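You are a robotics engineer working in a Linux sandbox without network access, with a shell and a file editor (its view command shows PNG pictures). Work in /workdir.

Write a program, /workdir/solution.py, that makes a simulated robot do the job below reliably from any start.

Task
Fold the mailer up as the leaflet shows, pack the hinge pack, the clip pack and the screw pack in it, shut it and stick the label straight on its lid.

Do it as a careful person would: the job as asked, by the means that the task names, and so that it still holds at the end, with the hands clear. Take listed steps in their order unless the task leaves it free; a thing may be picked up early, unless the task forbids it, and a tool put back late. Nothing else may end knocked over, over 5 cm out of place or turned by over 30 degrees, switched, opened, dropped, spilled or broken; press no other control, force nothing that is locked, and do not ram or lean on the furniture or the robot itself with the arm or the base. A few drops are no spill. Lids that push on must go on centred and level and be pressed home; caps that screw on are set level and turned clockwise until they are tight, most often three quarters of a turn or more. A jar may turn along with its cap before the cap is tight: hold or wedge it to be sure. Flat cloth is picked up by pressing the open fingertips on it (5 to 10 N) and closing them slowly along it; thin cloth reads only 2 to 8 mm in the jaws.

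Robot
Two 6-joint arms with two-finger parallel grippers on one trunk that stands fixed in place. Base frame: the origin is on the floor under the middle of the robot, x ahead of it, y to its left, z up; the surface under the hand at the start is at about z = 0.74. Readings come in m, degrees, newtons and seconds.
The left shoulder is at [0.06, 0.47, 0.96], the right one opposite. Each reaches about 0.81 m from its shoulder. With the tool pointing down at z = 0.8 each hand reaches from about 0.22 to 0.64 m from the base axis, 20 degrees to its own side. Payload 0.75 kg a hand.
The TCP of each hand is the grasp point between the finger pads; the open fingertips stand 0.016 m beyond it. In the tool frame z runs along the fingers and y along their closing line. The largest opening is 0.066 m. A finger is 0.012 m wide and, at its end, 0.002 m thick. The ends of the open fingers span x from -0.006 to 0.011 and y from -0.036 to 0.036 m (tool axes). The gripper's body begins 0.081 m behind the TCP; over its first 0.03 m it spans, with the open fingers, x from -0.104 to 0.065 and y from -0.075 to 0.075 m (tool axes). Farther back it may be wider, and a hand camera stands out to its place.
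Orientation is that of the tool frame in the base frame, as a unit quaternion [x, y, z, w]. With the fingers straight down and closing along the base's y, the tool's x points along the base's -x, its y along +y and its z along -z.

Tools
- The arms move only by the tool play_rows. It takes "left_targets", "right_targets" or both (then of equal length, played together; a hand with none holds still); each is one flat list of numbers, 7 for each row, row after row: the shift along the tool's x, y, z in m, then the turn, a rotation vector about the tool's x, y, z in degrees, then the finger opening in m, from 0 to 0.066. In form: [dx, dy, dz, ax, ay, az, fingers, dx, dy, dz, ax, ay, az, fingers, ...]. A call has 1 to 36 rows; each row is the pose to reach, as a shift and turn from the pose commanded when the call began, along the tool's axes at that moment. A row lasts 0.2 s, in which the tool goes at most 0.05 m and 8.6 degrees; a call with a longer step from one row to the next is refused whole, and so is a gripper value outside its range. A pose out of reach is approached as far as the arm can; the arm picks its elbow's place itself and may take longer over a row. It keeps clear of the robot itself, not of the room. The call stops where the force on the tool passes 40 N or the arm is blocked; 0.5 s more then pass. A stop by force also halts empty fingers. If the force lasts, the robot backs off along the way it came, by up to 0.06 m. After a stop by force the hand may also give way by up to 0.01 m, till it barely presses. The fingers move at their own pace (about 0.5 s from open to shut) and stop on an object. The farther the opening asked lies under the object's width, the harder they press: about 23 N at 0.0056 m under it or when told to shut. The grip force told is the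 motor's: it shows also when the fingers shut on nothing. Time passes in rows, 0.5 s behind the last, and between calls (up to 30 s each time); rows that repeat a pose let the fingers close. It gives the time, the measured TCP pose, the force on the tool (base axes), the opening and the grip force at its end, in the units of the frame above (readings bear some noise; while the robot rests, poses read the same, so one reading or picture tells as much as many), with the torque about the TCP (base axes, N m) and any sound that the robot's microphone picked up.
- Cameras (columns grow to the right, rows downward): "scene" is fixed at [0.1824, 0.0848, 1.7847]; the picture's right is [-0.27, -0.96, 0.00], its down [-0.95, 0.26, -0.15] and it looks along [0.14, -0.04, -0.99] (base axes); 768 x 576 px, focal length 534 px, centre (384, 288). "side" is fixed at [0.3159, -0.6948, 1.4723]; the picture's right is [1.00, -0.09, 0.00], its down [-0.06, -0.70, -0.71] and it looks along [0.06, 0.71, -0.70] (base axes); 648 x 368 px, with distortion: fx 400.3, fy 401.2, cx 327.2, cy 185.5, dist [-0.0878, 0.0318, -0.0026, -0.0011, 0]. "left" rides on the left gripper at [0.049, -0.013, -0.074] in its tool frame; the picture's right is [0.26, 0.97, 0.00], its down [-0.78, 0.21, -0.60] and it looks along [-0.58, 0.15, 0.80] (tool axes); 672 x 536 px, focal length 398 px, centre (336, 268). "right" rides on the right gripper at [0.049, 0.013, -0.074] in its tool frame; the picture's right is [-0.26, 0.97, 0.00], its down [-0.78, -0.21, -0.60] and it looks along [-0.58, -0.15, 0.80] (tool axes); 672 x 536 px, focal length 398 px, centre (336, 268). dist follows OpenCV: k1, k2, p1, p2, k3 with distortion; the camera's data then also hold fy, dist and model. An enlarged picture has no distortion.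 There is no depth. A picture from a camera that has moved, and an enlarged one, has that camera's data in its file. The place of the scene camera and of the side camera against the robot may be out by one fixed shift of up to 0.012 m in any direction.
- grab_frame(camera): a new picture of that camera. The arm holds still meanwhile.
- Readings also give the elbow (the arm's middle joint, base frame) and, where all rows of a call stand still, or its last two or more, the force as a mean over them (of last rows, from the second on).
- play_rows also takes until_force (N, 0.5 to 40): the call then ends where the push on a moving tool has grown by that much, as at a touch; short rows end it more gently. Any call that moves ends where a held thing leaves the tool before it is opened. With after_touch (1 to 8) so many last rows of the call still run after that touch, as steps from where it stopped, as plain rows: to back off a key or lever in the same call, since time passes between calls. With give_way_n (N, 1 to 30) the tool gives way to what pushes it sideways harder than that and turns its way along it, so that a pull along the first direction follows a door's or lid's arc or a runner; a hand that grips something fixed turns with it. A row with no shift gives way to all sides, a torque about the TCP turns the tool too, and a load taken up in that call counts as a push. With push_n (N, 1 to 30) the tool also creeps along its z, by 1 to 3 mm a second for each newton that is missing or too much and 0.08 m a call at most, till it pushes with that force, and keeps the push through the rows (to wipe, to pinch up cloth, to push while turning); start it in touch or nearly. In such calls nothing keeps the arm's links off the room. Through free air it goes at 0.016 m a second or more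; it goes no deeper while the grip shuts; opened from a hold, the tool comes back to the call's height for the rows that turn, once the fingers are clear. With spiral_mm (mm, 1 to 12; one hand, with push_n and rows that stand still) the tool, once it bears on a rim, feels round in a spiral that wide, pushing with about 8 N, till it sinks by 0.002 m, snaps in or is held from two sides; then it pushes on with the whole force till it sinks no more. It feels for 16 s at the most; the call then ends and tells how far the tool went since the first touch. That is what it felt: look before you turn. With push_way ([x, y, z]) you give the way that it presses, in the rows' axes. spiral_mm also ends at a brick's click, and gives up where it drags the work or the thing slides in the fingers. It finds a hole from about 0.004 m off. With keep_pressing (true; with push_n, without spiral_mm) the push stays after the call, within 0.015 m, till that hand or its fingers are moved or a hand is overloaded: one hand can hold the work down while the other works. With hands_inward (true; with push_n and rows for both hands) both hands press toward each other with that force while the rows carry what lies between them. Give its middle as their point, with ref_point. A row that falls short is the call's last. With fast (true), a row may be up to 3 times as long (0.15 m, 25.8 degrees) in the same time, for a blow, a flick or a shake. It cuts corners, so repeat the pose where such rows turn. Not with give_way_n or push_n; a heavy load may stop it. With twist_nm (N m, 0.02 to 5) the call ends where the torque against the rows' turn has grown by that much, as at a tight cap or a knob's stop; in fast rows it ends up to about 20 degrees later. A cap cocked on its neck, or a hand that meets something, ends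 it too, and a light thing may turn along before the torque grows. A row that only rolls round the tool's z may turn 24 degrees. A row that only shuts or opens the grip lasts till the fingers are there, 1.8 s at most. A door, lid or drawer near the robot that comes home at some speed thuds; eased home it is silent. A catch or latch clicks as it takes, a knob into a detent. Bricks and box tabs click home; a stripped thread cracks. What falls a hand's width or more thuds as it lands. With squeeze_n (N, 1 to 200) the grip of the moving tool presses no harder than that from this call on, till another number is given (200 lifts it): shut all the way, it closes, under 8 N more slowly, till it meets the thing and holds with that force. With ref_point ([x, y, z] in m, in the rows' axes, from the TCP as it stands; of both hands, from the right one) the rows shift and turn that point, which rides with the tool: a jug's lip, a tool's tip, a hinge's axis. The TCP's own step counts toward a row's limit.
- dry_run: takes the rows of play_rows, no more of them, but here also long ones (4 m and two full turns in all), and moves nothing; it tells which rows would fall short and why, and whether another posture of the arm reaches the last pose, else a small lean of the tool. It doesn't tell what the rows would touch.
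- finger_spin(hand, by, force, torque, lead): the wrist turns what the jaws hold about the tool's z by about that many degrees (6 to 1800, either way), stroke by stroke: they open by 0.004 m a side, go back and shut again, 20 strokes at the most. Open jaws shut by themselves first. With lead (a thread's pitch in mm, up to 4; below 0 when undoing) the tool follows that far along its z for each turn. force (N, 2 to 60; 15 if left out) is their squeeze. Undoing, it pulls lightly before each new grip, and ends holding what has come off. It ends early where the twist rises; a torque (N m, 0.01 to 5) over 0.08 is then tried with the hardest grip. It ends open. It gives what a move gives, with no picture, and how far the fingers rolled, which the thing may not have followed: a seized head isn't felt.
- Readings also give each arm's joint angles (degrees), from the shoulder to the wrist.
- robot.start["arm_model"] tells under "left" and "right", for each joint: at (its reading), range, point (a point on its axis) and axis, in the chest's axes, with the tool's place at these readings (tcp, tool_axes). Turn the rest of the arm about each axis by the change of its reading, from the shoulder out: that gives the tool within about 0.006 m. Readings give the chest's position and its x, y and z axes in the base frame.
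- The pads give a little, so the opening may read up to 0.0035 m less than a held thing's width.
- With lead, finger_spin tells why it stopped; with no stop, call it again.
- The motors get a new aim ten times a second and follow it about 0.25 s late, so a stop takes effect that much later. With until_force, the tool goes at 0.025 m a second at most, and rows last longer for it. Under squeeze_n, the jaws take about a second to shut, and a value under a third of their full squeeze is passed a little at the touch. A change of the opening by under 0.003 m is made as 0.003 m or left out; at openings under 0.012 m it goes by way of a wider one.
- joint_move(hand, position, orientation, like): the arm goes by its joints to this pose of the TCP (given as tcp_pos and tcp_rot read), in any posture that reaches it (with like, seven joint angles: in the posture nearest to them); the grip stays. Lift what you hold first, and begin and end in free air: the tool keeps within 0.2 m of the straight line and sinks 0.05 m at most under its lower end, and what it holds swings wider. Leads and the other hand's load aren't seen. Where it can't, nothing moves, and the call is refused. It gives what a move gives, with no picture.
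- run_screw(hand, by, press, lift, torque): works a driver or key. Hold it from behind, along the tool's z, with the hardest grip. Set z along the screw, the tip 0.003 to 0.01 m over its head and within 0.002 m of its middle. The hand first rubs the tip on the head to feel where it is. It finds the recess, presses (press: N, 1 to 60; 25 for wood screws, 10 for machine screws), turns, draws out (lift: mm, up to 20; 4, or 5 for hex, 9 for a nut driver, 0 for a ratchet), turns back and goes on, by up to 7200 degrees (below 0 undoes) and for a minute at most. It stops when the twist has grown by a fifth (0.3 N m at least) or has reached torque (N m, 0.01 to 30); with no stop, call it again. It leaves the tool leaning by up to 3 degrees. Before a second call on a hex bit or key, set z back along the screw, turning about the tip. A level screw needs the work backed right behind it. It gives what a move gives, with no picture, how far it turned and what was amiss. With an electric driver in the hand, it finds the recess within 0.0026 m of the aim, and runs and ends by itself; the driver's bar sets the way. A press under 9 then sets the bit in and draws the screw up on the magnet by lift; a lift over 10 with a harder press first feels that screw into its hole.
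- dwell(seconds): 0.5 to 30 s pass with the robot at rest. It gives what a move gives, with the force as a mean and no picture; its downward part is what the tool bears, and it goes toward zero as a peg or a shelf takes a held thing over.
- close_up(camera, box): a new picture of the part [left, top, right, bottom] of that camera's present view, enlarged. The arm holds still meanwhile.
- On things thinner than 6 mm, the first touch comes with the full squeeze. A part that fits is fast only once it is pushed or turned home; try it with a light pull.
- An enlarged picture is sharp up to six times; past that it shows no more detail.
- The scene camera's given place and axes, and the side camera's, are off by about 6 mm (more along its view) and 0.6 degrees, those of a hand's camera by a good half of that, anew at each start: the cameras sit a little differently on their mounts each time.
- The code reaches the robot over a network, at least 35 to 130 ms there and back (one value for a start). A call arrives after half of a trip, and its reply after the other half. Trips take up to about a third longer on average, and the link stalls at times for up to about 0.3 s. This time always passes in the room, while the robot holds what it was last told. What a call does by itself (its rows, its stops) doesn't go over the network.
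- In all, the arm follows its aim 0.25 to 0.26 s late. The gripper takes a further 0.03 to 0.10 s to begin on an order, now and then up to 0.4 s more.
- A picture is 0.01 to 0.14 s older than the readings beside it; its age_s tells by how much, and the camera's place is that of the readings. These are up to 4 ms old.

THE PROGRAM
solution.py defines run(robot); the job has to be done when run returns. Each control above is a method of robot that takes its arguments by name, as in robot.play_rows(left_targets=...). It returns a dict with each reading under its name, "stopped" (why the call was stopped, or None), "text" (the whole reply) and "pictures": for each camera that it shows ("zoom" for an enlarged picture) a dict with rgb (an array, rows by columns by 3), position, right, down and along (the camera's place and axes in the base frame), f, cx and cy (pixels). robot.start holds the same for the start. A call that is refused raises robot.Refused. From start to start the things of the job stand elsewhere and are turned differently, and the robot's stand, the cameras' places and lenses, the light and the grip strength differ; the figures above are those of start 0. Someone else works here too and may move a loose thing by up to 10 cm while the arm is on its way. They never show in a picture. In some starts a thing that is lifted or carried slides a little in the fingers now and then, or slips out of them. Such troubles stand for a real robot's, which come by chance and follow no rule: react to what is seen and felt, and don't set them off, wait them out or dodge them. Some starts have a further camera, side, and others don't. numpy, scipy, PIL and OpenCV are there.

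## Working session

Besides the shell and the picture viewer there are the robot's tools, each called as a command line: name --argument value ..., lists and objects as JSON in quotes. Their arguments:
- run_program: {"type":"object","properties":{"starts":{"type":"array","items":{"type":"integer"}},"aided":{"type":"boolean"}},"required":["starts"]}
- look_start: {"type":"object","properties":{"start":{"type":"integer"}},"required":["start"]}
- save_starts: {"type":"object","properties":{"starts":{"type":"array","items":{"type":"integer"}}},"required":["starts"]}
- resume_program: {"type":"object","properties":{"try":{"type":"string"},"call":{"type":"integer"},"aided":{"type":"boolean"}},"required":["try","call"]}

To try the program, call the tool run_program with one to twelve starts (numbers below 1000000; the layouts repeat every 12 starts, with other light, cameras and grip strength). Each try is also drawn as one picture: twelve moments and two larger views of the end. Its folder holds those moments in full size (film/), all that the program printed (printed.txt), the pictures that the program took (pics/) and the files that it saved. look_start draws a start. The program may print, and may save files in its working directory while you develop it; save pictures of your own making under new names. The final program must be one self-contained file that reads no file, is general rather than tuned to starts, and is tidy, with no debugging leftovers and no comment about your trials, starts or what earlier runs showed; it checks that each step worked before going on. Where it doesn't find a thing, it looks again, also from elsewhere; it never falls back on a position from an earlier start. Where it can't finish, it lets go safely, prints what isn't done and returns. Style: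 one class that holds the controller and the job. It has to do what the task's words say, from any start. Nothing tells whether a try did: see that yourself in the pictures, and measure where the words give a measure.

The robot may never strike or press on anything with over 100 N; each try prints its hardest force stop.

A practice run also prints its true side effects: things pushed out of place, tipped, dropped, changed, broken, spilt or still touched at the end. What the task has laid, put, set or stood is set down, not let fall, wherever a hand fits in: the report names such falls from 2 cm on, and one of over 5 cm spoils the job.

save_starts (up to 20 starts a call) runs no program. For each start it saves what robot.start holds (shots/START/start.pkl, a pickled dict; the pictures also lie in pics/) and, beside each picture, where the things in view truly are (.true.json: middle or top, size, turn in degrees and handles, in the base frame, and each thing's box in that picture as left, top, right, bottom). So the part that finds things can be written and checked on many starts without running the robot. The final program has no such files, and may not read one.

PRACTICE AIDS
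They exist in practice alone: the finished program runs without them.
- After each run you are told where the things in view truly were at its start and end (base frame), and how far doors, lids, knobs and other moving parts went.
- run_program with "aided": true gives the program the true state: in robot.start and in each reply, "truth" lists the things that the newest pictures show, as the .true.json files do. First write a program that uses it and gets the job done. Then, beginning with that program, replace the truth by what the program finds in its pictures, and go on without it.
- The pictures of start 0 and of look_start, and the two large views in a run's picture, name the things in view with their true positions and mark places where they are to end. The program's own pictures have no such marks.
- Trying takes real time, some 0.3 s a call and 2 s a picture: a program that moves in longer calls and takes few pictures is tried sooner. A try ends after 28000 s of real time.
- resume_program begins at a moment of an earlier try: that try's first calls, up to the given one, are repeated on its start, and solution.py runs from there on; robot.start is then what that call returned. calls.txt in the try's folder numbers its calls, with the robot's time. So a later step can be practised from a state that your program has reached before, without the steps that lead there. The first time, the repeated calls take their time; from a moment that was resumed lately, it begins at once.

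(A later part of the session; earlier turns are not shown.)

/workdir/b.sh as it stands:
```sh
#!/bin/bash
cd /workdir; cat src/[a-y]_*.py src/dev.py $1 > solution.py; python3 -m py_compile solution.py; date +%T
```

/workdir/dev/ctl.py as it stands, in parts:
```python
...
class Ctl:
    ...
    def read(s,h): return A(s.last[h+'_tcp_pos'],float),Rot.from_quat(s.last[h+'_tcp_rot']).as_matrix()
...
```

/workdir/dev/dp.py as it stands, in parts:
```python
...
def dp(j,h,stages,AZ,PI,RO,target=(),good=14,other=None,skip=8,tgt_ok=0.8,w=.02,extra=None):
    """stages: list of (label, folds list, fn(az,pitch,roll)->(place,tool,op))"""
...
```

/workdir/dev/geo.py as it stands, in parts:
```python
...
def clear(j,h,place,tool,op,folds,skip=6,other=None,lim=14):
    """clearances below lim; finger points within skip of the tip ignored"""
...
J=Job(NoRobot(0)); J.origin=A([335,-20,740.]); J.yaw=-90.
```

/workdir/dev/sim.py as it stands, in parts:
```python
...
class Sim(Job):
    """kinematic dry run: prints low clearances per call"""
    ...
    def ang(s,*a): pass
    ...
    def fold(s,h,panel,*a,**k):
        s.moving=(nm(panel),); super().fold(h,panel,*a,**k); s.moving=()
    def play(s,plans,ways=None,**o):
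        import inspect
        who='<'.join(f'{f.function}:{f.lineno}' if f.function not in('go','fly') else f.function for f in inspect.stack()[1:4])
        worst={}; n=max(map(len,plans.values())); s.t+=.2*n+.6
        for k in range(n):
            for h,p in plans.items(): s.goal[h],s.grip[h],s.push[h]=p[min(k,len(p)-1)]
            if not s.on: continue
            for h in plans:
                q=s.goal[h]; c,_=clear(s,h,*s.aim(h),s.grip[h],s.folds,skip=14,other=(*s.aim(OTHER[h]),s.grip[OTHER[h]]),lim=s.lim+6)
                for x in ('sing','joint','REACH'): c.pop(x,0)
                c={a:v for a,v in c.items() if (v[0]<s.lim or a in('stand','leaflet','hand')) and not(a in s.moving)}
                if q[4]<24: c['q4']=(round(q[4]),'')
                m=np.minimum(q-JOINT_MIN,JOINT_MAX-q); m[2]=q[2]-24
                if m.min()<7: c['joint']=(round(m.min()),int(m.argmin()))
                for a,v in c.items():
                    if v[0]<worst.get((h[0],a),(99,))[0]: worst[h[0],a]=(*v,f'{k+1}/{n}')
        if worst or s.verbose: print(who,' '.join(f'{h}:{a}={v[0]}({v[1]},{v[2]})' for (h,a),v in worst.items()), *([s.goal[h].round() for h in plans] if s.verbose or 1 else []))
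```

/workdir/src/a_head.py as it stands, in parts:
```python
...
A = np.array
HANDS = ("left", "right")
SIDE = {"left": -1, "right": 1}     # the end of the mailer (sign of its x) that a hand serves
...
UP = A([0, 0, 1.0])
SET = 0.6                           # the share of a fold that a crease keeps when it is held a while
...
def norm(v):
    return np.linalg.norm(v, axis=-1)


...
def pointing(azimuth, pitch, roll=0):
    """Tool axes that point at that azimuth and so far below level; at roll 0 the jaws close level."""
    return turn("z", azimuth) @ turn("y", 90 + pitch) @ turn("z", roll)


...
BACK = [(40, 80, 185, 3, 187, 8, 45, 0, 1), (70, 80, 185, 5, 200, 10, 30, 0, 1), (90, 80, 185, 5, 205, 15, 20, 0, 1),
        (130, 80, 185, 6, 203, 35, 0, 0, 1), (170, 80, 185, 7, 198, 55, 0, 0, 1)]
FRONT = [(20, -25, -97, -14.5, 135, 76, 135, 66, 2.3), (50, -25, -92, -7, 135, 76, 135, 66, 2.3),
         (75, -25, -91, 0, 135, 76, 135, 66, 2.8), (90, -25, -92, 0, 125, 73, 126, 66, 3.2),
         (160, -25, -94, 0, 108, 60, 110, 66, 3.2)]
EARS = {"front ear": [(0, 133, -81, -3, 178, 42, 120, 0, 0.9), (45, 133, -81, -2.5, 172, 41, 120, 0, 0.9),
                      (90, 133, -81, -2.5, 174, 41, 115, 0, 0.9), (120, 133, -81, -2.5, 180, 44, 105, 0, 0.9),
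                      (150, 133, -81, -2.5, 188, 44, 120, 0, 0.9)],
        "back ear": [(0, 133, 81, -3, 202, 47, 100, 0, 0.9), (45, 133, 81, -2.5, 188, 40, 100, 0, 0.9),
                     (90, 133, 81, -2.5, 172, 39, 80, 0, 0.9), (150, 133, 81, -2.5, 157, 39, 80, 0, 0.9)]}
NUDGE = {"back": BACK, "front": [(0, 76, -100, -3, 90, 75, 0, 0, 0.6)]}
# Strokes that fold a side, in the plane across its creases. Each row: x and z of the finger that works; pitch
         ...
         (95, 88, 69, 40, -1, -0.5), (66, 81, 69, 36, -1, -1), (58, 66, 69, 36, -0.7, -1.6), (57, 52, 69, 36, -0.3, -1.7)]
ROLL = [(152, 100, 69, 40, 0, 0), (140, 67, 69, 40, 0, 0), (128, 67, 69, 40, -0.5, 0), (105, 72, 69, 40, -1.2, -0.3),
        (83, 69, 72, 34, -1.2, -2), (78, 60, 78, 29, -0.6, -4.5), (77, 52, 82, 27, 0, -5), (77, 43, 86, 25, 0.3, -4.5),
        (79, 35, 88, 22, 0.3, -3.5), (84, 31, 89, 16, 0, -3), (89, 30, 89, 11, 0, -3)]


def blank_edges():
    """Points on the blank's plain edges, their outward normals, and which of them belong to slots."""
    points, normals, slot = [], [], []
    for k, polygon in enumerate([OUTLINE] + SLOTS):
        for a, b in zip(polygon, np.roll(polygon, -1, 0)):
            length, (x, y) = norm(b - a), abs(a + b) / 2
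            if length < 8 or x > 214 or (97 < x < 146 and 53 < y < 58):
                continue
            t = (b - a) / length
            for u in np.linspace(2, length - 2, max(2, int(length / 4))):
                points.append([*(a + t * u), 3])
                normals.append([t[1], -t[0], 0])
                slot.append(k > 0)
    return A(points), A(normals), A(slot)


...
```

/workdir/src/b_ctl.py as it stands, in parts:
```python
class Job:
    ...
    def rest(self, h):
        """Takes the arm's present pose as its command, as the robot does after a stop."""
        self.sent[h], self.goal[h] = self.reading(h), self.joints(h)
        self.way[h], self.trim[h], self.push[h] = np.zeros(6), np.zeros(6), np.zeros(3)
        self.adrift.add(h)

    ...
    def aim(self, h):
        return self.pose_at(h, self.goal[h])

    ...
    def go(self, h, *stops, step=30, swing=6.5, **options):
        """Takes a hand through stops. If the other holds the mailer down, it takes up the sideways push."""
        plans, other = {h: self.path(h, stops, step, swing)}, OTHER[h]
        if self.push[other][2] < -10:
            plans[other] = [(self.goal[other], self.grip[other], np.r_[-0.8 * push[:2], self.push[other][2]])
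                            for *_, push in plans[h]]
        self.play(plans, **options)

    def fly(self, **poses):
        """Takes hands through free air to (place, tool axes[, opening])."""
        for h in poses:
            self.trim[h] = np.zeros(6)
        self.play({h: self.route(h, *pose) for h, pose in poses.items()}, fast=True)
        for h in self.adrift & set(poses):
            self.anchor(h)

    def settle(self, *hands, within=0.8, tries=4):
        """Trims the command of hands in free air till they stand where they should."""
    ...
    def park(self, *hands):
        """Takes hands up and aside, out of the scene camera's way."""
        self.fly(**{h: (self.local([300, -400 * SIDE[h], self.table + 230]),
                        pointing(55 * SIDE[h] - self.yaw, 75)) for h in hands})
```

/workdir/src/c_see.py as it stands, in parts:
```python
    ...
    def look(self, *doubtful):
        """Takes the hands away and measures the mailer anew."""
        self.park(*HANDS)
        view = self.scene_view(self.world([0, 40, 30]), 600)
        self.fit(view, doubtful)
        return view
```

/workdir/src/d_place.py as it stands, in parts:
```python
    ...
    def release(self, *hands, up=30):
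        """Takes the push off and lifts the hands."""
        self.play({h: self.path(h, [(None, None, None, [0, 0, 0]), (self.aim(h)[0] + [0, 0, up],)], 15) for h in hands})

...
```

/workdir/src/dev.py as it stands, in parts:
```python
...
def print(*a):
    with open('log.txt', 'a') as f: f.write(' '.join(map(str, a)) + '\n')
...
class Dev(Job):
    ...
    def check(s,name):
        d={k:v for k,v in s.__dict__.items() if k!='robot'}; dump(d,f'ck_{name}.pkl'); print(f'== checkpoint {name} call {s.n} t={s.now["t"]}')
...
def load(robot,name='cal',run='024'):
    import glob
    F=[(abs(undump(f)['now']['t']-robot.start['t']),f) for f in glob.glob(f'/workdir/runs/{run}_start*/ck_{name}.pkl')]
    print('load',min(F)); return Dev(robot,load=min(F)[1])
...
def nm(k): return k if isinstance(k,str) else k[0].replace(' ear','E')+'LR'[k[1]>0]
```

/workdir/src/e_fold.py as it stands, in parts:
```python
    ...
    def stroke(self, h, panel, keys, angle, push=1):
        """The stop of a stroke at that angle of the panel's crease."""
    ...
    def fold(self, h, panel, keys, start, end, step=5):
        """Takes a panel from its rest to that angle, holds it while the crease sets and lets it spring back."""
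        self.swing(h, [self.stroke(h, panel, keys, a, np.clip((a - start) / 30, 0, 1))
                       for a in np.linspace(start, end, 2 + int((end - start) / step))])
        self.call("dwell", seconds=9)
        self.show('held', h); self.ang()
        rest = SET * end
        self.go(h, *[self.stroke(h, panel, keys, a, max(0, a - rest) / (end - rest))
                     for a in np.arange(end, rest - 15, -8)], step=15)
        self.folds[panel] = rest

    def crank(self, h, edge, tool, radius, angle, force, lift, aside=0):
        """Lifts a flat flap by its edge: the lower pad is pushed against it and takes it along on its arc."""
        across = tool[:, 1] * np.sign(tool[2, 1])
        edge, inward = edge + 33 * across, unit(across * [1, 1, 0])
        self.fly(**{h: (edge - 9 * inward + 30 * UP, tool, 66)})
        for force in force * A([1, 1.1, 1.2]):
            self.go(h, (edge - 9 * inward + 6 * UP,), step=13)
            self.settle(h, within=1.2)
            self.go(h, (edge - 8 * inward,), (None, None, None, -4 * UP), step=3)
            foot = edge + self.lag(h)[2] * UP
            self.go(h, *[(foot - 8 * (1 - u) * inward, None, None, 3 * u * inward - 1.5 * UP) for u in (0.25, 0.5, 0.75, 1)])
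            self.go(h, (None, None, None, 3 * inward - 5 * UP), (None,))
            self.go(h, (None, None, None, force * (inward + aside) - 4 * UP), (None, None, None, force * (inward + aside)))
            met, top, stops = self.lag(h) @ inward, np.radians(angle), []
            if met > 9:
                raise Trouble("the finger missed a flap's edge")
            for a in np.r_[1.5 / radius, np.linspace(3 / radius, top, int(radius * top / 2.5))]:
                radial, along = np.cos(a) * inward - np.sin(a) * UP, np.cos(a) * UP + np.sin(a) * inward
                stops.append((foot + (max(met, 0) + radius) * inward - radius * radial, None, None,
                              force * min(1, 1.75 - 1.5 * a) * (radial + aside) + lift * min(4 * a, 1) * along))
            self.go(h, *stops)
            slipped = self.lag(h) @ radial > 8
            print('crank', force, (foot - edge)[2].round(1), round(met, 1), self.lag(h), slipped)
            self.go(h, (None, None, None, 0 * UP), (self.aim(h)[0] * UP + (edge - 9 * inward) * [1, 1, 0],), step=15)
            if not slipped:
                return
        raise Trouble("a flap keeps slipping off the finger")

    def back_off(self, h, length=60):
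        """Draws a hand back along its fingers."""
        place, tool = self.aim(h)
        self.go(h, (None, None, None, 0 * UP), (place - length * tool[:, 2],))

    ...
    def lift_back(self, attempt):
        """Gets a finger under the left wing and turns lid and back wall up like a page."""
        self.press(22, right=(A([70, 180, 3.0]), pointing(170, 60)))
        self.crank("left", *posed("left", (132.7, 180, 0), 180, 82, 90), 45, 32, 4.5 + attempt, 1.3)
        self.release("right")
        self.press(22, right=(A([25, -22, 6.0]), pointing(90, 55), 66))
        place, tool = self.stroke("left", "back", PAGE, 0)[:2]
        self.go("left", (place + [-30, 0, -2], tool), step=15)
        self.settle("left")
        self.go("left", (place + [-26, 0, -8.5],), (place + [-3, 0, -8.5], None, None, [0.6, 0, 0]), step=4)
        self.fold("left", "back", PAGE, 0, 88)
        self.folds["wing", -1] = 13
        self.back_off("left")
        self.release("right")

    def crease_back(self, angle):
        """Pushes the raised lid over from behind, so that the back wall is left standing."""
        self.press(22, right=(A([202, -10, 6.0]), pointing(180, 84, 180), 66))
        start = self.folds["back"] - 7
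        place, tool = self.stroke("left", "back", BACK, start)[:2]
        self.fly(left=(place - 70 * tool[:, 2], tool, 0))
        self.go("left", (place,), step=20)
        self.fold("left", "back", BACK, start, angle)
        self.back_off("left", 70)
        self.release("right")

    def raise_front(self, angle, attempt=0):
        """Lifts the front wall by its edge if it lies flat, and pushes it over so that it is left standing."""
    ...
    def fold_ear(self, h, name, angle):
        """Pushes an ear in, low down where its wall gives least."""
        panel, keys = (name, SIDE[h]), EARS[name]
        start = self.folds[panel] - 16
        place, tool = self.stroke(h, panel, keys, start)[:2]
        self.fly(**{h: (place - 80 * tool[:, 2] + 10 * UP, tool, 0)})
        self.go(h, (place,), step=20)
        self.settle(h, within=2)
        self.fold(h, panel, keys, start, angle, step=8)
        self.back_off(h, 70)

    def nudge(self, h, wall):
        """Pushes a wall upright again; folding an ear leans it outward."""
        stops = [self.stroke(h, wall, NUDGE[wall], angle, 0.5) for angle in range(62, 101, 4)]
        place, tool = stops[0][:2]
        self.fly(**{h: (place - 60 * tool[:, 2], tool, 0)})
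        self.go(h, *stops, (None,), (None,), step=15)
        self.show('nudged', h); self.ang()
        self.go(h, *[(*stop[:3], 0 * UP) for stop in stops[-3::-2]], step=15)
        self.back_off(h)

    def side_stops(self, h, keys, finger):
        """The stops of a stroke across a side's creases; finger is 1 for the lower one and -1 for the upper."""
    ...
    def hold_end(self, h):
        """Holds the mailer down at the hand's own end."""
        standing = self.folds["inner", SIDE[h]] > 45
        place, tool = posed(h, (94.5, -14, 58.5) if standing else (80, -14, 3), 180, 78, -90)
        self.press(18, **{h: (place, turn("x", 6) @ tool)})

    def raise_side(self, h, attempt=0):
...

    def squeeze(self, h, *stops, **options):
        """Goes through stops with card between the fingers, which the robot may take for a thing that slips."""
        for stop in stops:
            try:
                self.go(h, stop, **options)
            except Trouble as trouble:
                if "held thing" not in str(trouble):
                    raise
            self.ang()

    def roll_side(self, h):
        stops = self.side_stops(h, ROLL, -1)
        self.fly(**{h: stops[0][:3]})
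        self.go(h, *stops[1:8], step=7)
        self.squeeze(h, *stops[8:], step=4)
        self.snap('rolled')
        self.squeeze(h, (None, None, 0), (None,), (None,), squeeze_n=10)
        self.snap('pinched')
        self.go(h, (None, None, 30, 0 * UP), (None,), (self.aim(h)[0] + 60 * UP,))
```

```bash
cd /workdir && python3 - <<'E'
p='src/a_head.py'; s=open(p).read()
s=s.replace('''FRONT = [''','''BACK_LOW = [(70, 75, 122, -3, 208, 25, 120, 0, 1.7), (95, 75, 122, -2.5, 218, 33, 120, 0, 1.7),
            (125, 75, 122, -2, 226, 36, 120, 0, 1.7), (152, 75, 122, -1.5, 226, 38, 120, 0, 1.9)]
FRONT = [''',1).replace('NUDGE = {"back": BACK,','NUDGE = {"back": BACK_LOW,')
a=s.index('ROLL = ['); b=s.index('\n\n\ndef blank_edges')
s=s[:a]+'''ROLL = [(152, 100, 69, 40, 0, 0), (140, 67, 69, 40, 0, 0), (128, 67, 69, 40, -0.5, 0), (105, 72, 69, 40, -1.2, -0.3),
        (83, 69, 72, 34, -1.2, -2), (78, 60, 78, 29, -0.6, -4.5), (77, 52, 82, 27, 0, -5), (78, 44, 86, 25, 0.3, -5),
        (80, 36, 88, 20, 0.3, -6), (84, 30, 89, 15, 0, -8), (87, 26, 89, 12, 0, -10), (89, 22, 89, 9, 0, -12),
        (89, 19, 89, 0, 0, -14)]'''+s[b:]
open(p,'w').write(s)
p='src/e_fold.py'; s=open(p).read()
s=s.replace('''    def crank(self''','''    def push_over(self, h, panel, keys, end, lead=7, step=5):
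        """Folds a panel with shut fingers that come up behind it, so many degrees short of its rest."""
        start = self.folds[panel] - lead
        place, tool = self.stroke(h, panel, keys, start)[:2]
        self.fly(**{h: (place - 70 * tool[:, 2], tool, 0)})
        self.go(h, (place,), step=20)
        self.settle(h, within=2)
        self.fold(h, panel, keys, start, end, step)
        self.back_off(h, 70)

    def crank(self''')
a=s.index('        start = self.folds["back"] - 7'); b=s.index('        self.release("right")\n\n    def raise_front')
s=s[:a]+'''        if self.folds["back"] < 66:
            self.push_over("left", "back", BACK, 128)
        self.push_over("left", "back", BACK_LOW, angle, 10)
'''+s[b:]
a=s.index('        panel, keys = (name, SIDE[h])'); b=s.index('\n    def nudge')
s=s[:a]+'''        self.push_over(h, (name, SIDE[h]), EARS[name], angle, 16 if self.folds[name, SIDE[h]] > 10 else 18, 8)
'''+s[b:]
a=s.index('    def squeeze')
s=s[:a]+'''    def roll_side(self, h):
        stops = self.side_stops(h, ROLL, -1)
        self.fly(**{h: stops[0][:3]})
        self.go(h, *stops[1:8], step=7)
        self.ang()
        for stop in stops[8:]:
            self.go(h, stop, step=3, squeeze_n=4)
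            self.ang()
        self.go(h, (None, None, 30, 0 * UP), (None,), (self.aim(h)[0] + 60 * UP,))
'''
s=s.replace('''        self.folds[panel] = rest
''','''        self.folds[panel] = rest
        if panel in ("front", "back") and end > 140:        # the flat ears were bent back on the side walls
            self.folds.update({(panel + " ear", side): -2.2 * (end - 140) for side in (-1, 1)})
''')
open(p,'w').write(s)
E
cat > tmp/s2.py <<'E'
exec(open('/workdir/dev/sim.py').read())
s=Sim(380,{'back':46,('wing',-1):13}); s.raise_front(151); print('--'); s.park(*HANDS); s.crease_back(151); s.park(*HANDS); print('--')
s.hold_end('right')
for n in EARS: s.fold_ear('left',n,149)
s.nudge('left','back'); s.nudge('left','front')
s.release('right'); s.park(*HANDS)
E
python3 tmp/s2.py
cat > dev/e22.py <<'E'
def main(robot):
    j=load(robot,'brought','053'); s=j
    j.raise_front(152); j.look('front'); j.check('front')
    j.crease_back(151); j.look('back'); j.check('walls')
    j.hold_end('right')
    for n in EARS: j.fold_ear('left',n,149)
    j.check('ears')
    j.nudge('left','back'); j.ang('after'); j.nudge('left','front'); j.ang('after'); j.check('nudged')
    j.raise_side('left'); j.ang('rest'); j.check('raised')
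    j.trace=1; j.roll_side('left'); j.trace=0
    j.release('right',up=80); j.folds.update({(k,-1):90 for k in('outer','top','inner')})
    j.look(); j.check('left')
E
./b.sh dev/e22.py
```

```text
fly<crank:969<raise_front:1026 l:hand=13.7(f-69,10/11) [ 70.  58.  48. -11.  71. 164.]
go<crank:971<raise_front:1026 l:hand=13.8(f-66,2/2) r:hand=13.8(cam,2/2) [ 70.  60.  49. -11.  68. 164.] [ 35.  41. 107.  92.  32. -38.]
go<crank:973<raise_front:1026 l:hand=12.5(f-72,3/4) r:hand=12.5(cam,3/4) [ 70.  60.  48. -11.  68. 164.] [ 35.  41. 107.  92.  32. -38.]
go<crank:975<raise_front:1026 l:hand=6.9(cam,4/4) r:hand=6.9(cam,4/4) [ 69.  61.  47. -11.  68. 163.] [ 35.  41. 107.  92.  32. -38.]
go<crank:976<raise_front:1026 l:hand=6.9(cam,1/2) r:hand=6.9(cam,1/2) [ 69.  61.  47. -11.  68. 163.] [ 35.  41. 107.  92.  32. -38.]
go<crank:977<raise_front:1026 l:hand=6.9(cam,1/2) r:hand=6.9(cam,1/2) [ 69.  61.  47. -11.  68. 163.] [ 35.  41. 107.  92.  32. -38.]
go<crank:985<raise_front:1026 l:hand=1.2(f-75,18/18) r:hand=1.2(rail,18/18) [ 68.  60.  42. -11.  74. 161.] [ 35.  41. 107.  92.  32. -38.]
crank 6.5 0.0 0.0 [0. 0. 0.] False
go<crank:988<raise_front:1026 l:hand=1.2(f-75,1/4) r:hand=1.2(rail,1/4) [ 70.  57.  48. -11.  72. 163.] [ 35.  41. 107.  92.  32. -38.]
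go<raise_front:1034<<module>:2 l:front=-1.2(f+18,3/3) [ 65.  48.  74.  -7.  46. 159.] [ 35.  41. 107.  92.  32. -38.]
go<swing:923<fold:944 l:hand=2.4(cam,27/27) r:hand=2.4(rail,27/27) l:joint=1(5,27/27) [ 64.  48.  71. -29.  43. 174.] [ 35.  41. 107.  92.  32. -38.]
go<fold:949<fold:17 l:hand=2.4(cam,1/10) l:joint=1(5,1/10) r:hand=2.4(rail,1/10) [ 62.  47.  68.  -6.  51. 156.] [ 35.  41. 107.  92.  32. -38.]
--
fly<push_over:959<crease_back:1018 l:leaflet=14.2(rail,7/7) [ 14.  61.  68.  88.  80. -83.]
go<push_over:960<crease_back:1018 l:wingL=-1.3(f-51,4/4) l:joint=5(1,4/4) l:lid=6.5(f-15,4/4) [ 21.  65.  62.  92.  74. -81.] [ 36.  29. 112.   8.  36. 120.]
go<swing:923<fold:944 l:lid=2.8(f+15,5/37) l:wingL=-1.5(f-27,4/37) l:joint=5(1,1/37) [  34.   34.  100.   70.   60. -125.] [ 36.  29. 112.   8.  36. 120.]
go<fold:949<fold:17 l:wingL=-1.2(f+54,17/17) [ 22.  58.  67.  85.  81. -91.] [ 36.  29. 112.   8.  36. 120.]
fly<push_over:959<crease_back:1019 l:leaflet=-0.6(d405,12/12) [19. 60. 56. 64. 86.  2.]
go<push_over:960<crease_back:1019 l:leaflet=3.1(d405,1/4) l:wingL=7.9(cam,4/4) [25. 62. 58. 67. 80.  1.] [ 36.  29. 112.   8.  36. 120.]
go<swing:923<fold:944 l:wingL=-1.5(f-27,4/18) l:leaflet=14.2(d405,1/18) l:lid=-1.5(f-21,7/18) l:tuck=-1.5(rail,12/18) l:backEL=-0.6(f+75,18/18) [34. 56. 69. 52. 78. -5.] [ 36.  29. 112.   8.  36. 120.]
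go<fold:949<fold:17 l:lid=-1.5(f-66,4/10) l:tuck=-1.3(rail,3/10) l:backEL=-0.6(f+75,1/10) l:wingL=-1.5(rail,3/10) [27. 60. 59. 63. 80.  1.] [ 36.  29. 112.   8.  36. 120.]
go<back_off:996<push_over:963 l:leaflet=10.2(d405,4/4) [20. 59. 56. 60. 88.  3.] [ 36.  29. 112.   8.  36. 120.]
--
press:827<hold_end:1067<<module>:3 r:front=6.5(f+63,1/6) r:frontER=6.9(f+60,1/6) [  49.   36.  100.    6.   31. -136.]
go<push_over:960<fold_ear:1041 r:front=6.5(f+63,1/4) r:frontER=6.9(f+60,1/4) l:frontEL=-1.4(f-18,4/4) [ 41.  29. 129. 113.  36. -33.] [  49.   36.  100.    6.   31. -136.]
go<swing:923<fold:944 r:front=6.5(f+63,1/25) r:frontER=6.9(f+60,1/25) l:wingL=-0.3(rail,19/25) l:front=7.4(f+33,25/25) [ 40.  38. 106.  81.  38.  -6.] [  49.   36.  100.    6.   31. -136.]
go<fold:949<fold:17 l:front=7.4(f+33,1/10) l:wingL=-0.4(rail,7/10) r:front=6.5(f+63,1/10) r:frontER=6.9(f+60,1/10) [ 37.  34. 118. 106.  35. -27.] [  49.   36.  100.    6.   31. -136.]
go<back_off:996<push_over:963 r:front=6.5(f+63,1/4) r:frontER=6.9(f+60,1/4) [ 30.  23. 127.  95.  37. -22.] [  49.   36.  100.    6.   31. -136.]
go<push_over:960<fold_ear:1041 r:front=6.5(f+63,1/4) r:frontER=6.9(f+60,1/4) l:backEL=4.2(f+18,4/4) [ 26.  51.  75.  51.  62. -14.] [  49.   36.  100.    6.   31. -136.]
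go<swing:923<fold:944 r:front=6.5(f+63,1/25) r:frontER=6.9(f+60,1/25) l:wingL=4.5(f-78,25/25) l:frontEL=7.7(f+27,22/25) [ 43.  38. 110. 130.  25. -68.] [  49.   36.  100.    6.   31. -136.]
go<fold:949<fold:17 l:wingL=4.5(f-78,1/10) r:front=6.5(f+63,1/10) r:frontER=6.9(f+60,1/10) l:frontEL=7.7(f+27,4/10) [ 33.  38. 110.  94.  39. -51.] [  49.   36.  100.    6.   31. -136.]
go<back_off:996<push_over:963 r:front=6.5(f+63,1/4) r:frontER=6.9(f+60,1/4) [ 26.  28. 118.  86.  43. -48.] [  49.   36.  100.    6.   31. -136.]
fly<nudge:1047<<module>:5 l:leaflet=-4.1(d405,14/14) [20. 62. 55. 64. 86.  3.]
go<nudge:1048<<module>:5 l:leaflet=-0.9(d405,1/15) r:front=6.5(f+63,1/15) r:frontER=6.9(f+60,1/15) l:joint=6(1,4/15) l:lid=-1.4(f+15,13/15) l:wingL=-1.4(f+21,13/15) [29. 58. 59. 56. 83.  2.] [  49.   36.  100.    6.   31. -136.]
go<nudge:1050<<module>:5 l:lid=4.1(f+15,1/4) l:wingL=4.1(f+15,1/4) r:front=6.5(f+63,1/4) r:frontER=6.9(f+60,1/4) l:leaflet=13.3(d405,4/4) [25. 63. 58. 67. 80.  1.] [  49.   36.  100.    6.   31. -136.]
go<back_off:996<nudge:1051 l:leaflet=0.6(d405,3/3) r:front=6.5(f+63,1/3) r:frontER=6.9(f+60,1/3) [20. 61. 57. 64. 85.  2.] [  49.   36.  100.    6.   31. -136.]
go<nudge:1048<<module>:5 r:front=6.5(f+63,1/15) r:frontER=6.9(f+60,1/15) l:front=4.6(f-15,13/15) [ 62.  34.  92. -18.  48.  74.] [  49.   36.  100.    6.   31. -136.]
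go<nudge:1050<<module>:5 l:front=6.3(f+15,1/4) r:front=6.5(f+63,1/4) r:frontER=6.9(f+60,1/4) [ 65.  33.  95. -19.  47.  78.] [  49.   36.  100.    6.   31. -136.]
go<back_off:996<nudge:1051 r:front=6.5(f+63,1/3) r:frontER=6.9(f+60,1/3) [ 67.  26.  95. -17.  54.  76.] [  49.   36.  100.    6.   31. -136.]
release:837<<module>:6 r:front=6.5(f+63,1/7) r:frontER=6.9(f+60,1/7) [  49.   32.  100.    6.   36. -135.]
09:09:58
```

```bash
cd /workdir && python3 - <<'E'
p='dev/sim.py'; s=open(p).read()
s=s.replace('''        s.moving=(nm(panel),); super().fold(h,panel,*a,**k); s.moving=()
''','''        s.moving=(nm(panel),); s.mv=(h,panel,s.folds[panel],A([s.stroke(h,panel,a[0],x)[0] for x in range(-40,170)])); s.top=-99
        super().fold(h,panel,*a,**k); s.moving=()
''').replace('''            if not s.on: continue
''','''            if not s.on: continue
            if s.moving:
                hh,pn,r0,P=s.mv; x=norm(P-s.aim(hh)[0]).argmin()-40; s.top=max(s.top,x); s.folds[pn]=max(x,r0,SET*s.top)
''').replace('''for (h,a),v in worst.items()), *''','''for (h,a),v in worst.items() if len(plans)==1 or norm(plans[h][0][0]-plans[h][-1][0])>.01), *''')
open(p,'w').write(s)
E
cat > tmp/s3.py <<'E'
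exec(open('/workdir/dev/dp.py').read())
h='left'; m=-1
J.origin=A([380,-15,740.])
base={'front':88,'back':46,('wing',-1):13}
other=(A([71, 22, 3.0]), pointing(174, 45, 93), 0)
name='front'
def mk(a,x,y,z):
    F={**base,name:a}
    def fn(az,pt,ro):
        p,t,o,_=J.stroke(h,name,[(0,x,y,z,az,pt,ro,66,0)],a)
        return p,t,66
    return (a,[F],fn)
for x in (-25,-15):
    dp(J,h,[mk(50,x,-92,-7),mk(90,x,-92,0),mk(120,x,-93,0),mk(155,x,-94,0)],range(100,150,7),range(55,85,5),range(90,150,8),target=(name,),good=12,skip=8,other=other,w=.05,tgt_ok=0.5)
E
time python3 tmp/s3.py
```

```text
cost 0.4
   50 (114, 60, 130) 0.0 [  70.   41.   86.  -37.   37. -157.] {'front': (2.1, 'f+18')}
   90 (114, 60, 138) 0.0 [  67.   41.   83.  -34.   38. -155.] {'front': (2.7, 'f+9')}
   120 (114, 60, 138) 0.0 [  65.   43.   81.  -32.   37. -158.] {'front': (7.3, 'f+9')}
   155 (114, 60, 138) 0.0 [  63.   46.   78.  -32.   36. -160.] {'front': (7.2, 'f+9')}
cost 0.4
   50 (107, 60, 114) 0.0 [  71.   42.   84.  -37.   42. -167.] {'front': (3.9, 'f+18')}
   90 (107, 60, 122) 0.0 [  68.   42.   82.  -35.   42. -164.] {'front': (3.7, 'f+9')}
   120 (107, 60, 122) 0.0 [  65.   43.   79.  -34.   42. -167.] {'front': (7.8, 'f+9')}
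   155 (107, 60, 122) 0.0 [  64.   46.   77.  -34.   41. -168.] {'front': (7.5, 'f+9')}
real	0m23.652s
user	0m23.735s
sys	0m0.064s
```

```bash
cd /workdir && cat > tmp/s3.py <<'E'
exec(open('/workdir/dev/dp.py').read())
h='left'; m=-1
name='front'
base={'front':88,'back':48,('wing',-1):13}
other=(A([71, 22, 3.0]), pointing(174, 45, 93), 0)
for X in (372,388):
  J.origin=A([X,-15,740.])
  for apr in ((114,60,134),(112,64,130),(116,64,138),(110,62,128)):
    print(X,apr)
    for a,y,z in ((20,-97,-14.5),(20,-97,-9),(35,-95,-7),(50,-92,-3),(90,-92,0),(155,-94,0)):
        p,t,o,_=J.stroke(h,name,[(0,-25,y,z,*apr,66,0)],a)
        c,q=clear(J,h,p,t,66,{**base,name:a},skip=3,other=other,lim=16)
        tip=p-33*t[:,1]*np.sign(t[2,1])
        print('  ',a,tip.round(1),q.round(),c)
E
time python3 tmp/s3.py
```

```text
372 (114, 60, 134)
   20 [ 25.  -99.9   1.2] [  73.   43.   88.  -41.   35. -146.] {'front': (0.5, 'f+18'), 'table': (15.5, 'f+3'), 'stand': (0.0, 'rail')}
   20 [ 25.  -98.    6.3] [  72.   43.   88.  -40.   35. -147.] {'front': (-1.4, 'f+15'), 'stand': (0.0, 'rail')}
   35 [ 25.  -92.5  18.1] [  72.   41.   88.  -39.   36. -149.] {'front': (-0.9, 'f+15'), 'stand': (0.0, 'rail')}
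   50 [ 25.  -81.9  27.7] [  71.   41.   87.  -37.   37. -152.] {'front': (-1.4, 'f+12'), 'stand': (14.1, 'rail')}
   90 [ 25.  -55.5  39.5] [  68.   41.   84.  -34.   38. -158.] {'front': (0.2, 'f+3')}
   155 [ 25.  -18.4  19.8] [  64.   46.   79.  -33.   36. -163.] {'front': (1.7, 'f+3')}
372 (112, 64, 130)
   20 [ 25.  -99.9   1.2] [  72.   44.   84.  -32.   39. -157.] {'front': (-0.1, 'f+18'), 'stand': (0.0, 'rail')}
   20 [ 25.  -98.    6.3] [  71.   44.   84.  -32.   39. -158.] {'front': (-1.4, 'f+12'), 'stand': (0.0, 'rail')}
   35 [ 25.  -92.5  18.1] [  71.   43.   84.  -31.   40. -160.] {'front': (-1.1, 'f+15'), 'stand': (7.9, 'rail')}
   50 [ 25.  -81.9  27.7] [  70.   42.   82.  -29.   41. -162.] {'front': (-1.2, 'f+9')}
   90 [ 25.  -55.5  39.5] [  67.   42.   79.  -27.   43. -168.] {'front': (0.1, 'f+3'), 'joint': (7.4, 5)}
   155 [ 25.  -18.4  19.8] [  63.   47.   74.  -26.   42. -172.] {'front': (2.1, 'f+3'), 'hand': (11.6, 'cam'), 'joint': (2.8, 5)}
372 (116, 64, 138)
   20 [ 25.  -99.9   1.2] [  71.   43.   87.  -32.   36. -153.] {'front': (-0.9, 'f+18'), 'table': (16.0, 'f+3'), 'stand': (0.0, 'rail')}
   20 [ 25.  -98.    6.3] [  71.   43.   86.  -32.   36. -154.] {'front': (-1.1, 'f+12'), 'stand': (0.0, 'rail')}
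   35 [ 25.  -92.5  18.1] [  70.   42.   86.  -30.   37. -156.] {'front': (-1.4, 'f+12'), 'stand': (7.8, 'rail')}
   50 [ 25.  -81.9  27.7] [  69.   41.   85.  -29.   38. -158.] {'front': (-1.5, 'f+15')}
   90 [ 25.  -55.5  39.5] [  66.   41.   81.  -26.   40. -164.] {'front': (-0.3, 'f+3')}
   155 [ 25.  -18.4  19.8] [  62.   46.   76.  -25.   39. -169.] {'front': (2.0, 'f+3'), 'hand': (15.8, 'cam'), 'joint': (6.2, 5)}
372 (110, 62, 128)
   20 [ 25.  -99.9   1.2] [  73.   44.   85.  -36.   39. -153.] {'front': (0.5, 'f+18'), 'table': (15.9, 'f+3'), 'stand': (0.0, 'rail')}
   20 [ 25.  -98.    6.3] [  72.   44.   85.  -36.   39. -154.] {'front': (-1.5, 'f+15'), 'stand': (0.0, 'rail')}
   35 [ 25.  -92.5  18.1] [  72.   43.   84.  -35.   40. -156.] {'front': (-1.1, 'f+15'), 'stand': (3.7, 'rail')}
   50 [ 25.  -81.9  27.7] [  71.   42.   83.  -33.   41. -159.] {'front': (-1.5, 'f+12')}
   90 [ 25.  -55.5  39.5] [  68.   42.   80.  -31.   42. -164.] {'front': (0.2, 'f+3')}
   155 [ 25.  -18.4  19.8] [  64.   47.   75.  -30.   41. -168.] {'front': (2.0, 'f+3'), 'hand': (12.5, 'cam'), 'joint': (6.6, 5)}
388 (114, 60, 134)
   20 [ 25.  -99.9   1.2] [  71.   44.   87.  -40.   35. -149.] {'front': (0.5, 'f+18'), 'table': (15.5, 'f+3'), 'stand': (5.4, 'rail')}
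   20 [ 25.  -98.    6.3] [  71.   43.   87.  -39.   35. -150.] {'front': (-1.4, 'f+15'), 'stand': (7.3, 'rail')}
   35 [ 25.  -92.5  18.1] [  70.   42.   86.  -38.   36. -152.] {'front': (-0.9, 'f+15'), 'stand': (14.0, 'rail')}
   50 [ 25.  -81.9  27.7] [  69.   42.   85.  -36.   37. -155.] {'front': (-1.4, 'f+12')}
   90 [ 25.  -55.5  39.5] [  66.   42.   82.  -33.   38. -161.] {'front': (0.2, 'f+3')}
   155 [ 25.  -18.4  19.8] [  62.   47.   76.  -31.   37. -166.] {'front': (1.7, 'f+3')}
388 (112, 64, 130)
   20 [ 25.  -99.9   1.2] [  70.   45.   83.  -31.   39. -160.] {'front': (-0.1, 'f+18'), 'stand': (10.8, 'rail')}
   20 [ 25.  -98.    6.3] [  70.   45.   83.  -31.   39. -160.] {'front': (-1.4, 'f+12'), 'stand': (12.8, 'rail')}
   35 [ 25.  -92.5  18.1] [  69.   43.   82.  -30.   40. -162.] {'front': (-1.1, 'f+15')}
   50 [ 25.  -81.9  27.7] [  68.   43.   81.  -29.   41. -165.] {'front': (-1.2, 'f+9')}
   90 [ 25.  -55.5  39.5] [  65.   44.   77.  -26.   43. -170.] {'front': (0.1, 'f+3'), 'joint': (4.8, 5)}
   155 [ 25.  -18.4  19.8] [  62.   49.   71.  -24.   42. -175.] {'front': (2.1, 'f+3'), 'hand': (11.6, 'cam'), 'joint': (0.1, 5)}
388 (116, 64, 138)
   20 [ 25.  -99.9   1.2] [  69.   44.   85.  -31.   36. -155.] {'front': (-0.9, 'f+18'), 'table': (16.0, 'f+3'), 'stand': (10.9, 'rail')}
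   20 [ 25.  -98.    6.3] [  69.   44.   85.  -31.   36. -156.] {'front': (-1.1, 'f+12'), 'stand': (12.9, 'rail')}
   35 [ 25.  -92.5  18.1] [  69.   43.   84.  -29.   37. -158.] {'front': (-1.4, 'f+12')}
   50 [ 25.  -81.9  27.7] [  67.   42.   83.  -28.   38. -161.] {'front': (-1.5, 'f+15')}
   90 [ 25.  -55.5  39.5] [  65.   43.   79.  -25.   40. -167.] {'front': (-0.3, 'f+3')}
   155 [ 25.  -18.4  19.8] [  61.   48.   73.  -23.   40. -172.] {'front': (2.0, 'f+3'), 'hand': (15.8, 'cam'), 'joint': (3.4, 5)}
388 (110, 62, 128)
   20 [ 25.  -99.9   1.2] [  71.   45.   83.  -36.   39. -156.] {'front': (0.5, 'f+18'), 'table': (15.9, 'f+3'), 'stand': (7.4, 'rail')}
   20 [ 25.  -98.    6.3] [  71.   44.   83.  -35.   39. -156.] {'front': (-1.5, 'f+15'), 'stand': (9.2, 'rail')}
   35 [ 25.  -92.5  18.1] [  70.   43.   83.  -34.   40. -158.] {'front': (-1.1, 'f+15')}
   50 [ 25.  -81.9  27.7] [  69.   43.   81.  -32.   41. -161.] {'front': (-1.5, 'f+12')}
   90 [ 25.  -55.5  39.5] [  66.   43.   78.  -30.   43. -167.] {'front': (0.2, 'f+3')}
   155 [ 25.  -18.4  19.8] [  62.   48.   72.  -28.   42. -171.] {'front': (2.0, 'f+3'), 'hand': (12.5, 'cam'), 'joint': (3.8, 5)}
real	0m1.235s
user	0m1.358s
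sys	0m0.068s
```

```bash
cd /workdir && cat > tmp/s3.py <<'E'
exec(open('/workdir/dev/dp.py').read())
h='left'; m=-1
name='front'
base={'front':88,'back':48,('wing',-1):13}
other=(A([71, 22, 3.0]), pointing(174, 45, 93), 0)
J.origin=A([384,-15,740.])
for apr in itertools.product((110,120,130,140),(62,70,76),(105,115,125,135)):
        a=155
        p,t,o,_=J.stroke(h,name,[(0,-25,-94,0,*apr,66,0)],a)
        c,q=clear(J,h,p,t,66,{**base,name:a},skip=3,other=other,lim=26)
        if q is not None and 0<q[5]<166 and c.get('hand',(99,))[0]>0: print(apr,q.round(),c)
E
time python3 tmp/s3.py
```

```text
(110, 62, 105) [ 63.  50.  68. -28.  44. 165.] {'front': (1.9, 'f+3'), 'hand': (1.8, 'cam')}
(120, 62, 105) [ 62.  49.  71. -23.  39. 153.] {'front': (1.4, 'f+3'), 'hand': (10.7, 'cam')}
(120, 62, 115) [ 62.  48.  72. -24.  38. 163.] {'front': (1.5, 'f+3'), 'hand': (4.1, 'cam')}
(120, 70, 125) [ 60.  51.  64. -13.  48. 162.] {'front': (2.1, 'f+3'), 'hand': (0.9, 'cam')}
(130, 62, 105) [ 61.  48.  72. -17.  34. 138.] {'front': (0.9, 'f+3'), 'hand': (16.9, 'f-69')}
(130, 62, 115) [ 60.  47.  74. -17.  34. 147.] {'front': (1.0, 'f+3'), 'hand': (9.7, 'cam')}
(130, 62, 125) [ 60.  47.  75. -17.  33. 157.] {'front': (1.1, 'f+3'), 'hand': (8.1, 'cam')}
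(130, 70, 105) [ 60.  53.  61.  -9.  48. 130.] {'front': (1.3, 'f+3'), 'hand': (5.8, 'cam')}
(130, 70, 135) [ 58.  50.  67.  -9.  44. 159.] {'front': (1.8, 'f+3'), 'hand': (4.6, 'cam')}
(140, 62, 105) [ 59.  48.  73.  -8.  32. 120.] {'front': (0.3, 'f+3'), 'hand': (8.3, 'f-69')}
(140, 62, 115) [ 59.  47.  74.  -8.  31. 129.] {'front': (0.5, 'f+3'), 'hand': (16.9, 'cam')}
(140, 62, 125) [ 58.  47.  75.  -8.  30. 139.] {'front': (0.6, 'f+3'), 'hand': (10.0, 'cam')}
(140, 62, 135) [ 58.  46.  77.  -7.  30. 148.] {'front': (0.7, 'f+3'), 'hand': (12.8, 'cam')}
(140, 70, 115) [ 58.  52.  62.  -4.  46. 126.] {'front': (1.0, 'f+3'), 'hand': (3.5, 'cam')}
(140, 70, 135) [ 57.  51.  66.  -4.  44. 145.] {'front': (1.3, 'f+3'), 'hand': (0.7, 'cam')}
real	0m1.405s
user	0m1.531s
sys	0m0.068s
```

```bash
cd /workdir && python3 - <<'E'
p='src/a_head.py'; s=open(p).read()
a=s.index('BACK_LOW = ['); b=s.index('EARS = {')
s=s[:a]+'''BACK_LOW = [(70, 70, 122, -3, 207, 27, 40, 0, 1.7), (95, 70, 122, -2.5, 217, 33, 40, 0, 1.7),
            (125, 70, 122, -2, 226, 36, 40, 0, 1.7), (152, 70, 122, -1.5, 226, 38, 40, 0, 1.9)]
FRONT = [(20, -25, -97, -14.5, 135, 76, 135, 66, 2.3), (50, -25, -92, -7, 135, 76, 135, 66, 2.3),
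         (75, -25, -91, 0, 135, 76, 135, 66, 2.8), (90, -25, -92, 0, 132, 72, 126, 66, 3.2),
         (125, -25, -93, 0, 130, 64, 112, 66, 3.2), (160, -25, -94, 0, 130, 62, 106, 66, 3.4)]
'''+s[b:]
open(p,'w').write(s)
E
python3 tmp/s2.py | cut -c1-230
```

```text
fly<crank:969<raise_front:1026 l:hand=13.7(f-69,10/11) [ 70.  58.  48. -11.  71. 164.]Traceback (most recent call last):
  File "/workdir/tmp/s2.py", line 2, in <module>
    s=Sim(380,{'back':46,('wing',-1):13}); s.raise_front(151); print('--'); s.park(*HANDS); s.crease_back(151); s.park(*HANDS); print('--')
                                           ~~~~~~~~~~~~~^^^^^
  File "solution", line 1026, in raise_front
  File "solution", line 971, in crank
  File "solution", line 498, in go
  File "<string>", line 37, in play
  File "<string>", line 37, in <genexpr>
KeyError: 'l'
```

```bash
cd /workdir && python3 - <<'E'
p='dev/sim.py'; s=open(p).read()
s=s.replace(''' if len(plans)==1 or norm(plans[h][0][0]-plans[h][-1][0])>.01), *''','''), *''')
s=s.replace('''            for h in plans:
                q=s.goal[h]''','''            for h in plans:
                if len(plans)==2 and s.push[h][2]<-10 and n>1 and norm(plans[h][0][0]-plans[h][-1][0])<1e-6: continue
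                q=s.goal[h]''')
open(p,'w').write(s)
E
python3 tmp/s2.py | cut -c1-200
```

```text
fly<crank:969<raise_front:1026 l:hand=13.7(f-69,10/11) [ 70.  58.  48. -11.  71. 164.]
go<crank:971<raise_front:1026 l:hand=13.8(f-66,2/2) [ 70.  60.  49. -11.  68. 164.] [ 35.  41. 107.  92.  32. -38.]
go<crank:973<raise_front:1026 l:hand=12.5(f-72,3/4) [ 70.  60.  48. -11.  68. 164.] [ 35.  41. 107.  92.  32. -38.]
go<crank:975<raise_front:1026 l:hand=6.9(cam,4/4) [ 69.  61.  47. -11.  68. 163.] [ 35.  41. 107.  92.  32. -38.]
go<crank:976<raise_front:1026 l:hand=6.9(cam,1/2) [ 69.  61.  47. -11.  68. 163.] [ 35.  41. 107.  92.  32. -38.]
go<crank:977<raise_front:1026 l:hand=6.9(cam,1/2) [ 69.  61.  47. -11.  68. 163.] [ 35.  41. 107.  92.  32. -38.]
go<crank:985<raise_front:1026 l:hand=1.2(f-75,18/18) [ 68.  60.  42. -11.  74. 161.] [ 35.  41. 107.  92.  32. -38.]
crank 6.5 0.0 0.0 [0. 0. 0.] False
go<crank:988<raise_front:1026 l:hand=1.2(f-75,1/4) [ 70.  57.  48. -11.  72. 163.] [ 35.  41. 107.  92.  32. -38.]
go<raise_front:1034<<module>:2 l:front=-1.2(f+18,3/3) [ 65.  48.  74.  -7.  46. 159.] [ 35.  41. 107.  92.  32. -38.]
--
fly<push_over:959<crease_back:1018 l:leaflet=14.2(rail,7/7) [ 14.  61.  68.  88.  80. -83.]
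go<push_over:960<crease_back:1018 l:wingL=-1.3(f-51,4/4) l:joint=5(1,4/4) l:lid=6.5(f-15,4/4) [ 21.  65.  62.  92.  74. -81.] [ 36.  29. 112.   8.  36. 120.]
go<swing:923<fold:944 l:lid=1.0(f-15,31/37) l:wingL=-1.5(f-27,4/37) l:joint=5(1,1/37) [  34.   34.  100.   70.   60. -125.] [ 36.  29. 112.   8.  36. 120.]
go<fold:949<fold:18 l:lid=1.1(f-15,2/17) l:wingL=-1.5(f-15,2/17) [ 22.  58.  67.  85.  81. -91.] [ 36.  29. 112.   8.  36. 120.]
go<swing:923<fold:944 l:lid=-1.5(f-15,3/18) l:wingL=-1.4(f-15,3/18) [ 34.  56.  68.  52.  78. -84.] [ 36.  29. 112.   8.  36. 120.]
go<fold:949<fold:18 l:lid=1.8(f-15,8/10) l:wingL=1.8(f-15,8/10) [ 27.  59.  60.  63.  79. -78.] [ 36.  29. 112.   8.  36. 120.]
--
press:827<hold_end:1067<<module>:3 r:front=6.5(f+63,1/6) r:frontER=6.9(f+60,1/6) [  49.   36.  100.    6.   31. -136.]
go<push_over:960<fold_ear:1041 l:frontEL=-1.4(f-18,4/4) [ 41.  29. 129. 113.  36. -33.] [  49.   36.  100.    6.   31. -136.]
go<swing:923<fold:944 l:wingL=-0.3(rail,19/25) l:front=7.4(f+33,25/25) [ 40.  38. 106.  81.  38.  -6.] [  49.   36.  100.    6.   31. -136.]
go<fold:949<fold:18 l:front=7.4(f+33,1/10) l:wingL=-0.4(rail,7/10) [ 37.  34. 118. 106.  35. -27.] [  49.   36.  100.    6.   31. -136.]
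go<push_over:960<fold_ear:1041 l:backEL=4.2(f+18,4/4) [ 26.  51.  75.  51.  62. -14.] [  49.   36.  100.    6.   31. -136.]
go<swing:923<fold:944 l:wingL=4.5(f-78,25/25) l:frontEL=7.7(f+27,22/25) [ 43.  38. 110. 130.  25. -68.] [  49.   36.  100.    6.   31. -136.]
go<fold:949<fold:18 l:wingL=4.5(f-78,1/10) l:frontEL=7.7(f+27,4/10) [ 33.  38. 110.  94.  39. -51.] [  49.   36.  100.    6.   31. -136.]
go<nudge:1048<<module>:5 l:lid=-1.5(f-15,12/15) l:wingL=-1.4(f-27,13/15) [ 30.  58.  60.  57.  81. -77.] [  49.   36.  100.    6.   31. -136.]
go<nudge:1050<<module>:5 l:lid=1.5(f-15,1/4) l:wingL=1.5(f-15,1/4) [ 26.  61.  59.  66.  77. -78.] [  49.   36.  100.    6.   31. -136.]
go<nudge:1048<<module>:5 l:front=4.6(f-15,13/15) [ 62.  34.  92. -18.  48.  74.] [  49.   36.  100.    6.   31. -136.]
go<nudge:1050<<module>:5 l:front=6.3(f+15,1/4) [ 65.  33.  95. -19.  47.  78.] [  49.   36.  100.    6.   31. -136.]
release:837<<module>:6 r:front=6.5(f+63,1/7) r:frontER=6.9(f+60,1/7) [  49.   32.  100.    6.   36. -135.]
```

```bash
cd /workdir && python3 - <<'E'
p='src/a_head.py'; s=open(p).read()
s=s.replace('''(45, 133, -81, -2.5, 172, 41, 120, 0, 0.9),
                      (90, 133, -81, -2.5, 174, 41, 115, 0, 0.9), (120, 133, -81, -2.5, 180, 44, 105, 0, 0.9),
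                      (150, 133, -81, -2.5, 188, 44, 120, 0, 0.9)]''','''(45, 133, -81, -2.5, 170, 41, 120, 0, 0.9),
                      (90, 133, -81, -2.5, 169, 40, 112, 0, 0.9), (120, 133, -81, -2.5, 175, 41, 100, 0, 0.9),
                      (150, 133, -81, -2.5, 184, 42, 110, 0, 0.9)]''')
open(p,'w').write(s)
E
python3 tmp/s2.py | cut -c1-200 | tail -12; ./b.sh dev/e22.py
```

```text
press:827<hold_end:1067<<module>:3 r:front=6.5(f+63,1/6) r:frontER=6.9(f+60,1/6) [  49.   36.  100.    6.   31. -136.]
go<push_over:960<fold_ear:1041 l:frontEL=-1.4(f-18,4/4) [ 41.  29. 129. 113.  36. -33.] [  49.   36.  100.    6.   31. -136.]
go<swing:923<fold:944 l:wingL=5.9(d405,25/25) l:front=7.5(f+33,25/25) [ 41.  37. 109.  90.  36. -22.] [  49.   36.  100.    6.   31. -136.]
go<fold:949<fold:18 l:front=7.5(f+33,1/10) l:wingL=5.9(d405,1/10) [ 38.  33. 121. 115.  34. -34.] [  49.   36.  100.    6.   31. -136.]
go<push_over:960<fold_ear:1041 l:backEL=4.2(f+18,4/4) [ 26.  51.  75.  51.  62. -14.] [  49.   36.  100.    6.   31. -136.]
go<swing:923<fold:944 l:wingL=4.5(f-78,25/25) l:frontEL=7.7(f+27,22/25) [ 43.  38. 110. 130.  25. -68.] [  49.   36.  100.    6.   31. -136.]
go<fold:949<fold:18 l:wingL=4.5(f-78,1/10) l:frontEL=7.7(f+27,4/10) [ 33.  38. 110.  94.  39. -51.] [  49.   36.  100.    6.   31. -136.]
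go<nudge:1048<<module>:5 l:lid=-1.5(f-15,12/15) l:wingL=-1.4(f-27,13/15) [ 30.  58.  60.  57.  81. -77.] [  49.   36.  100.    6.   31. -136.]
go<nudge:1050<<module>:5 l:lid=1.5(f-15,1/4) l:wingL=1.5(f-15,1/4) [ 26.  61.  59.  66.  77. -78.] [  49.   36.  100.    6.   31. -136.]
go<nudge:1048<<module>:5 l:front=4.6(f-15,13/15) [ 62.  34.  92. -18.  48.  74.] [  49.   36.  100.    6.   31. -136.]
go<nudge:1050<<module>:5 l:front=6.3(f+15,1/4) [ 65.  33.  95. -19.  47.  78.] [  49.   36.  100.    6.   31. -136.]
release:837<<module>:6 r:front=6.5(f+63,1/7) r:frontER=6.9(f+60,1/7) [  49.   32.  100.    6.   36. -135.]
09:11:53
```

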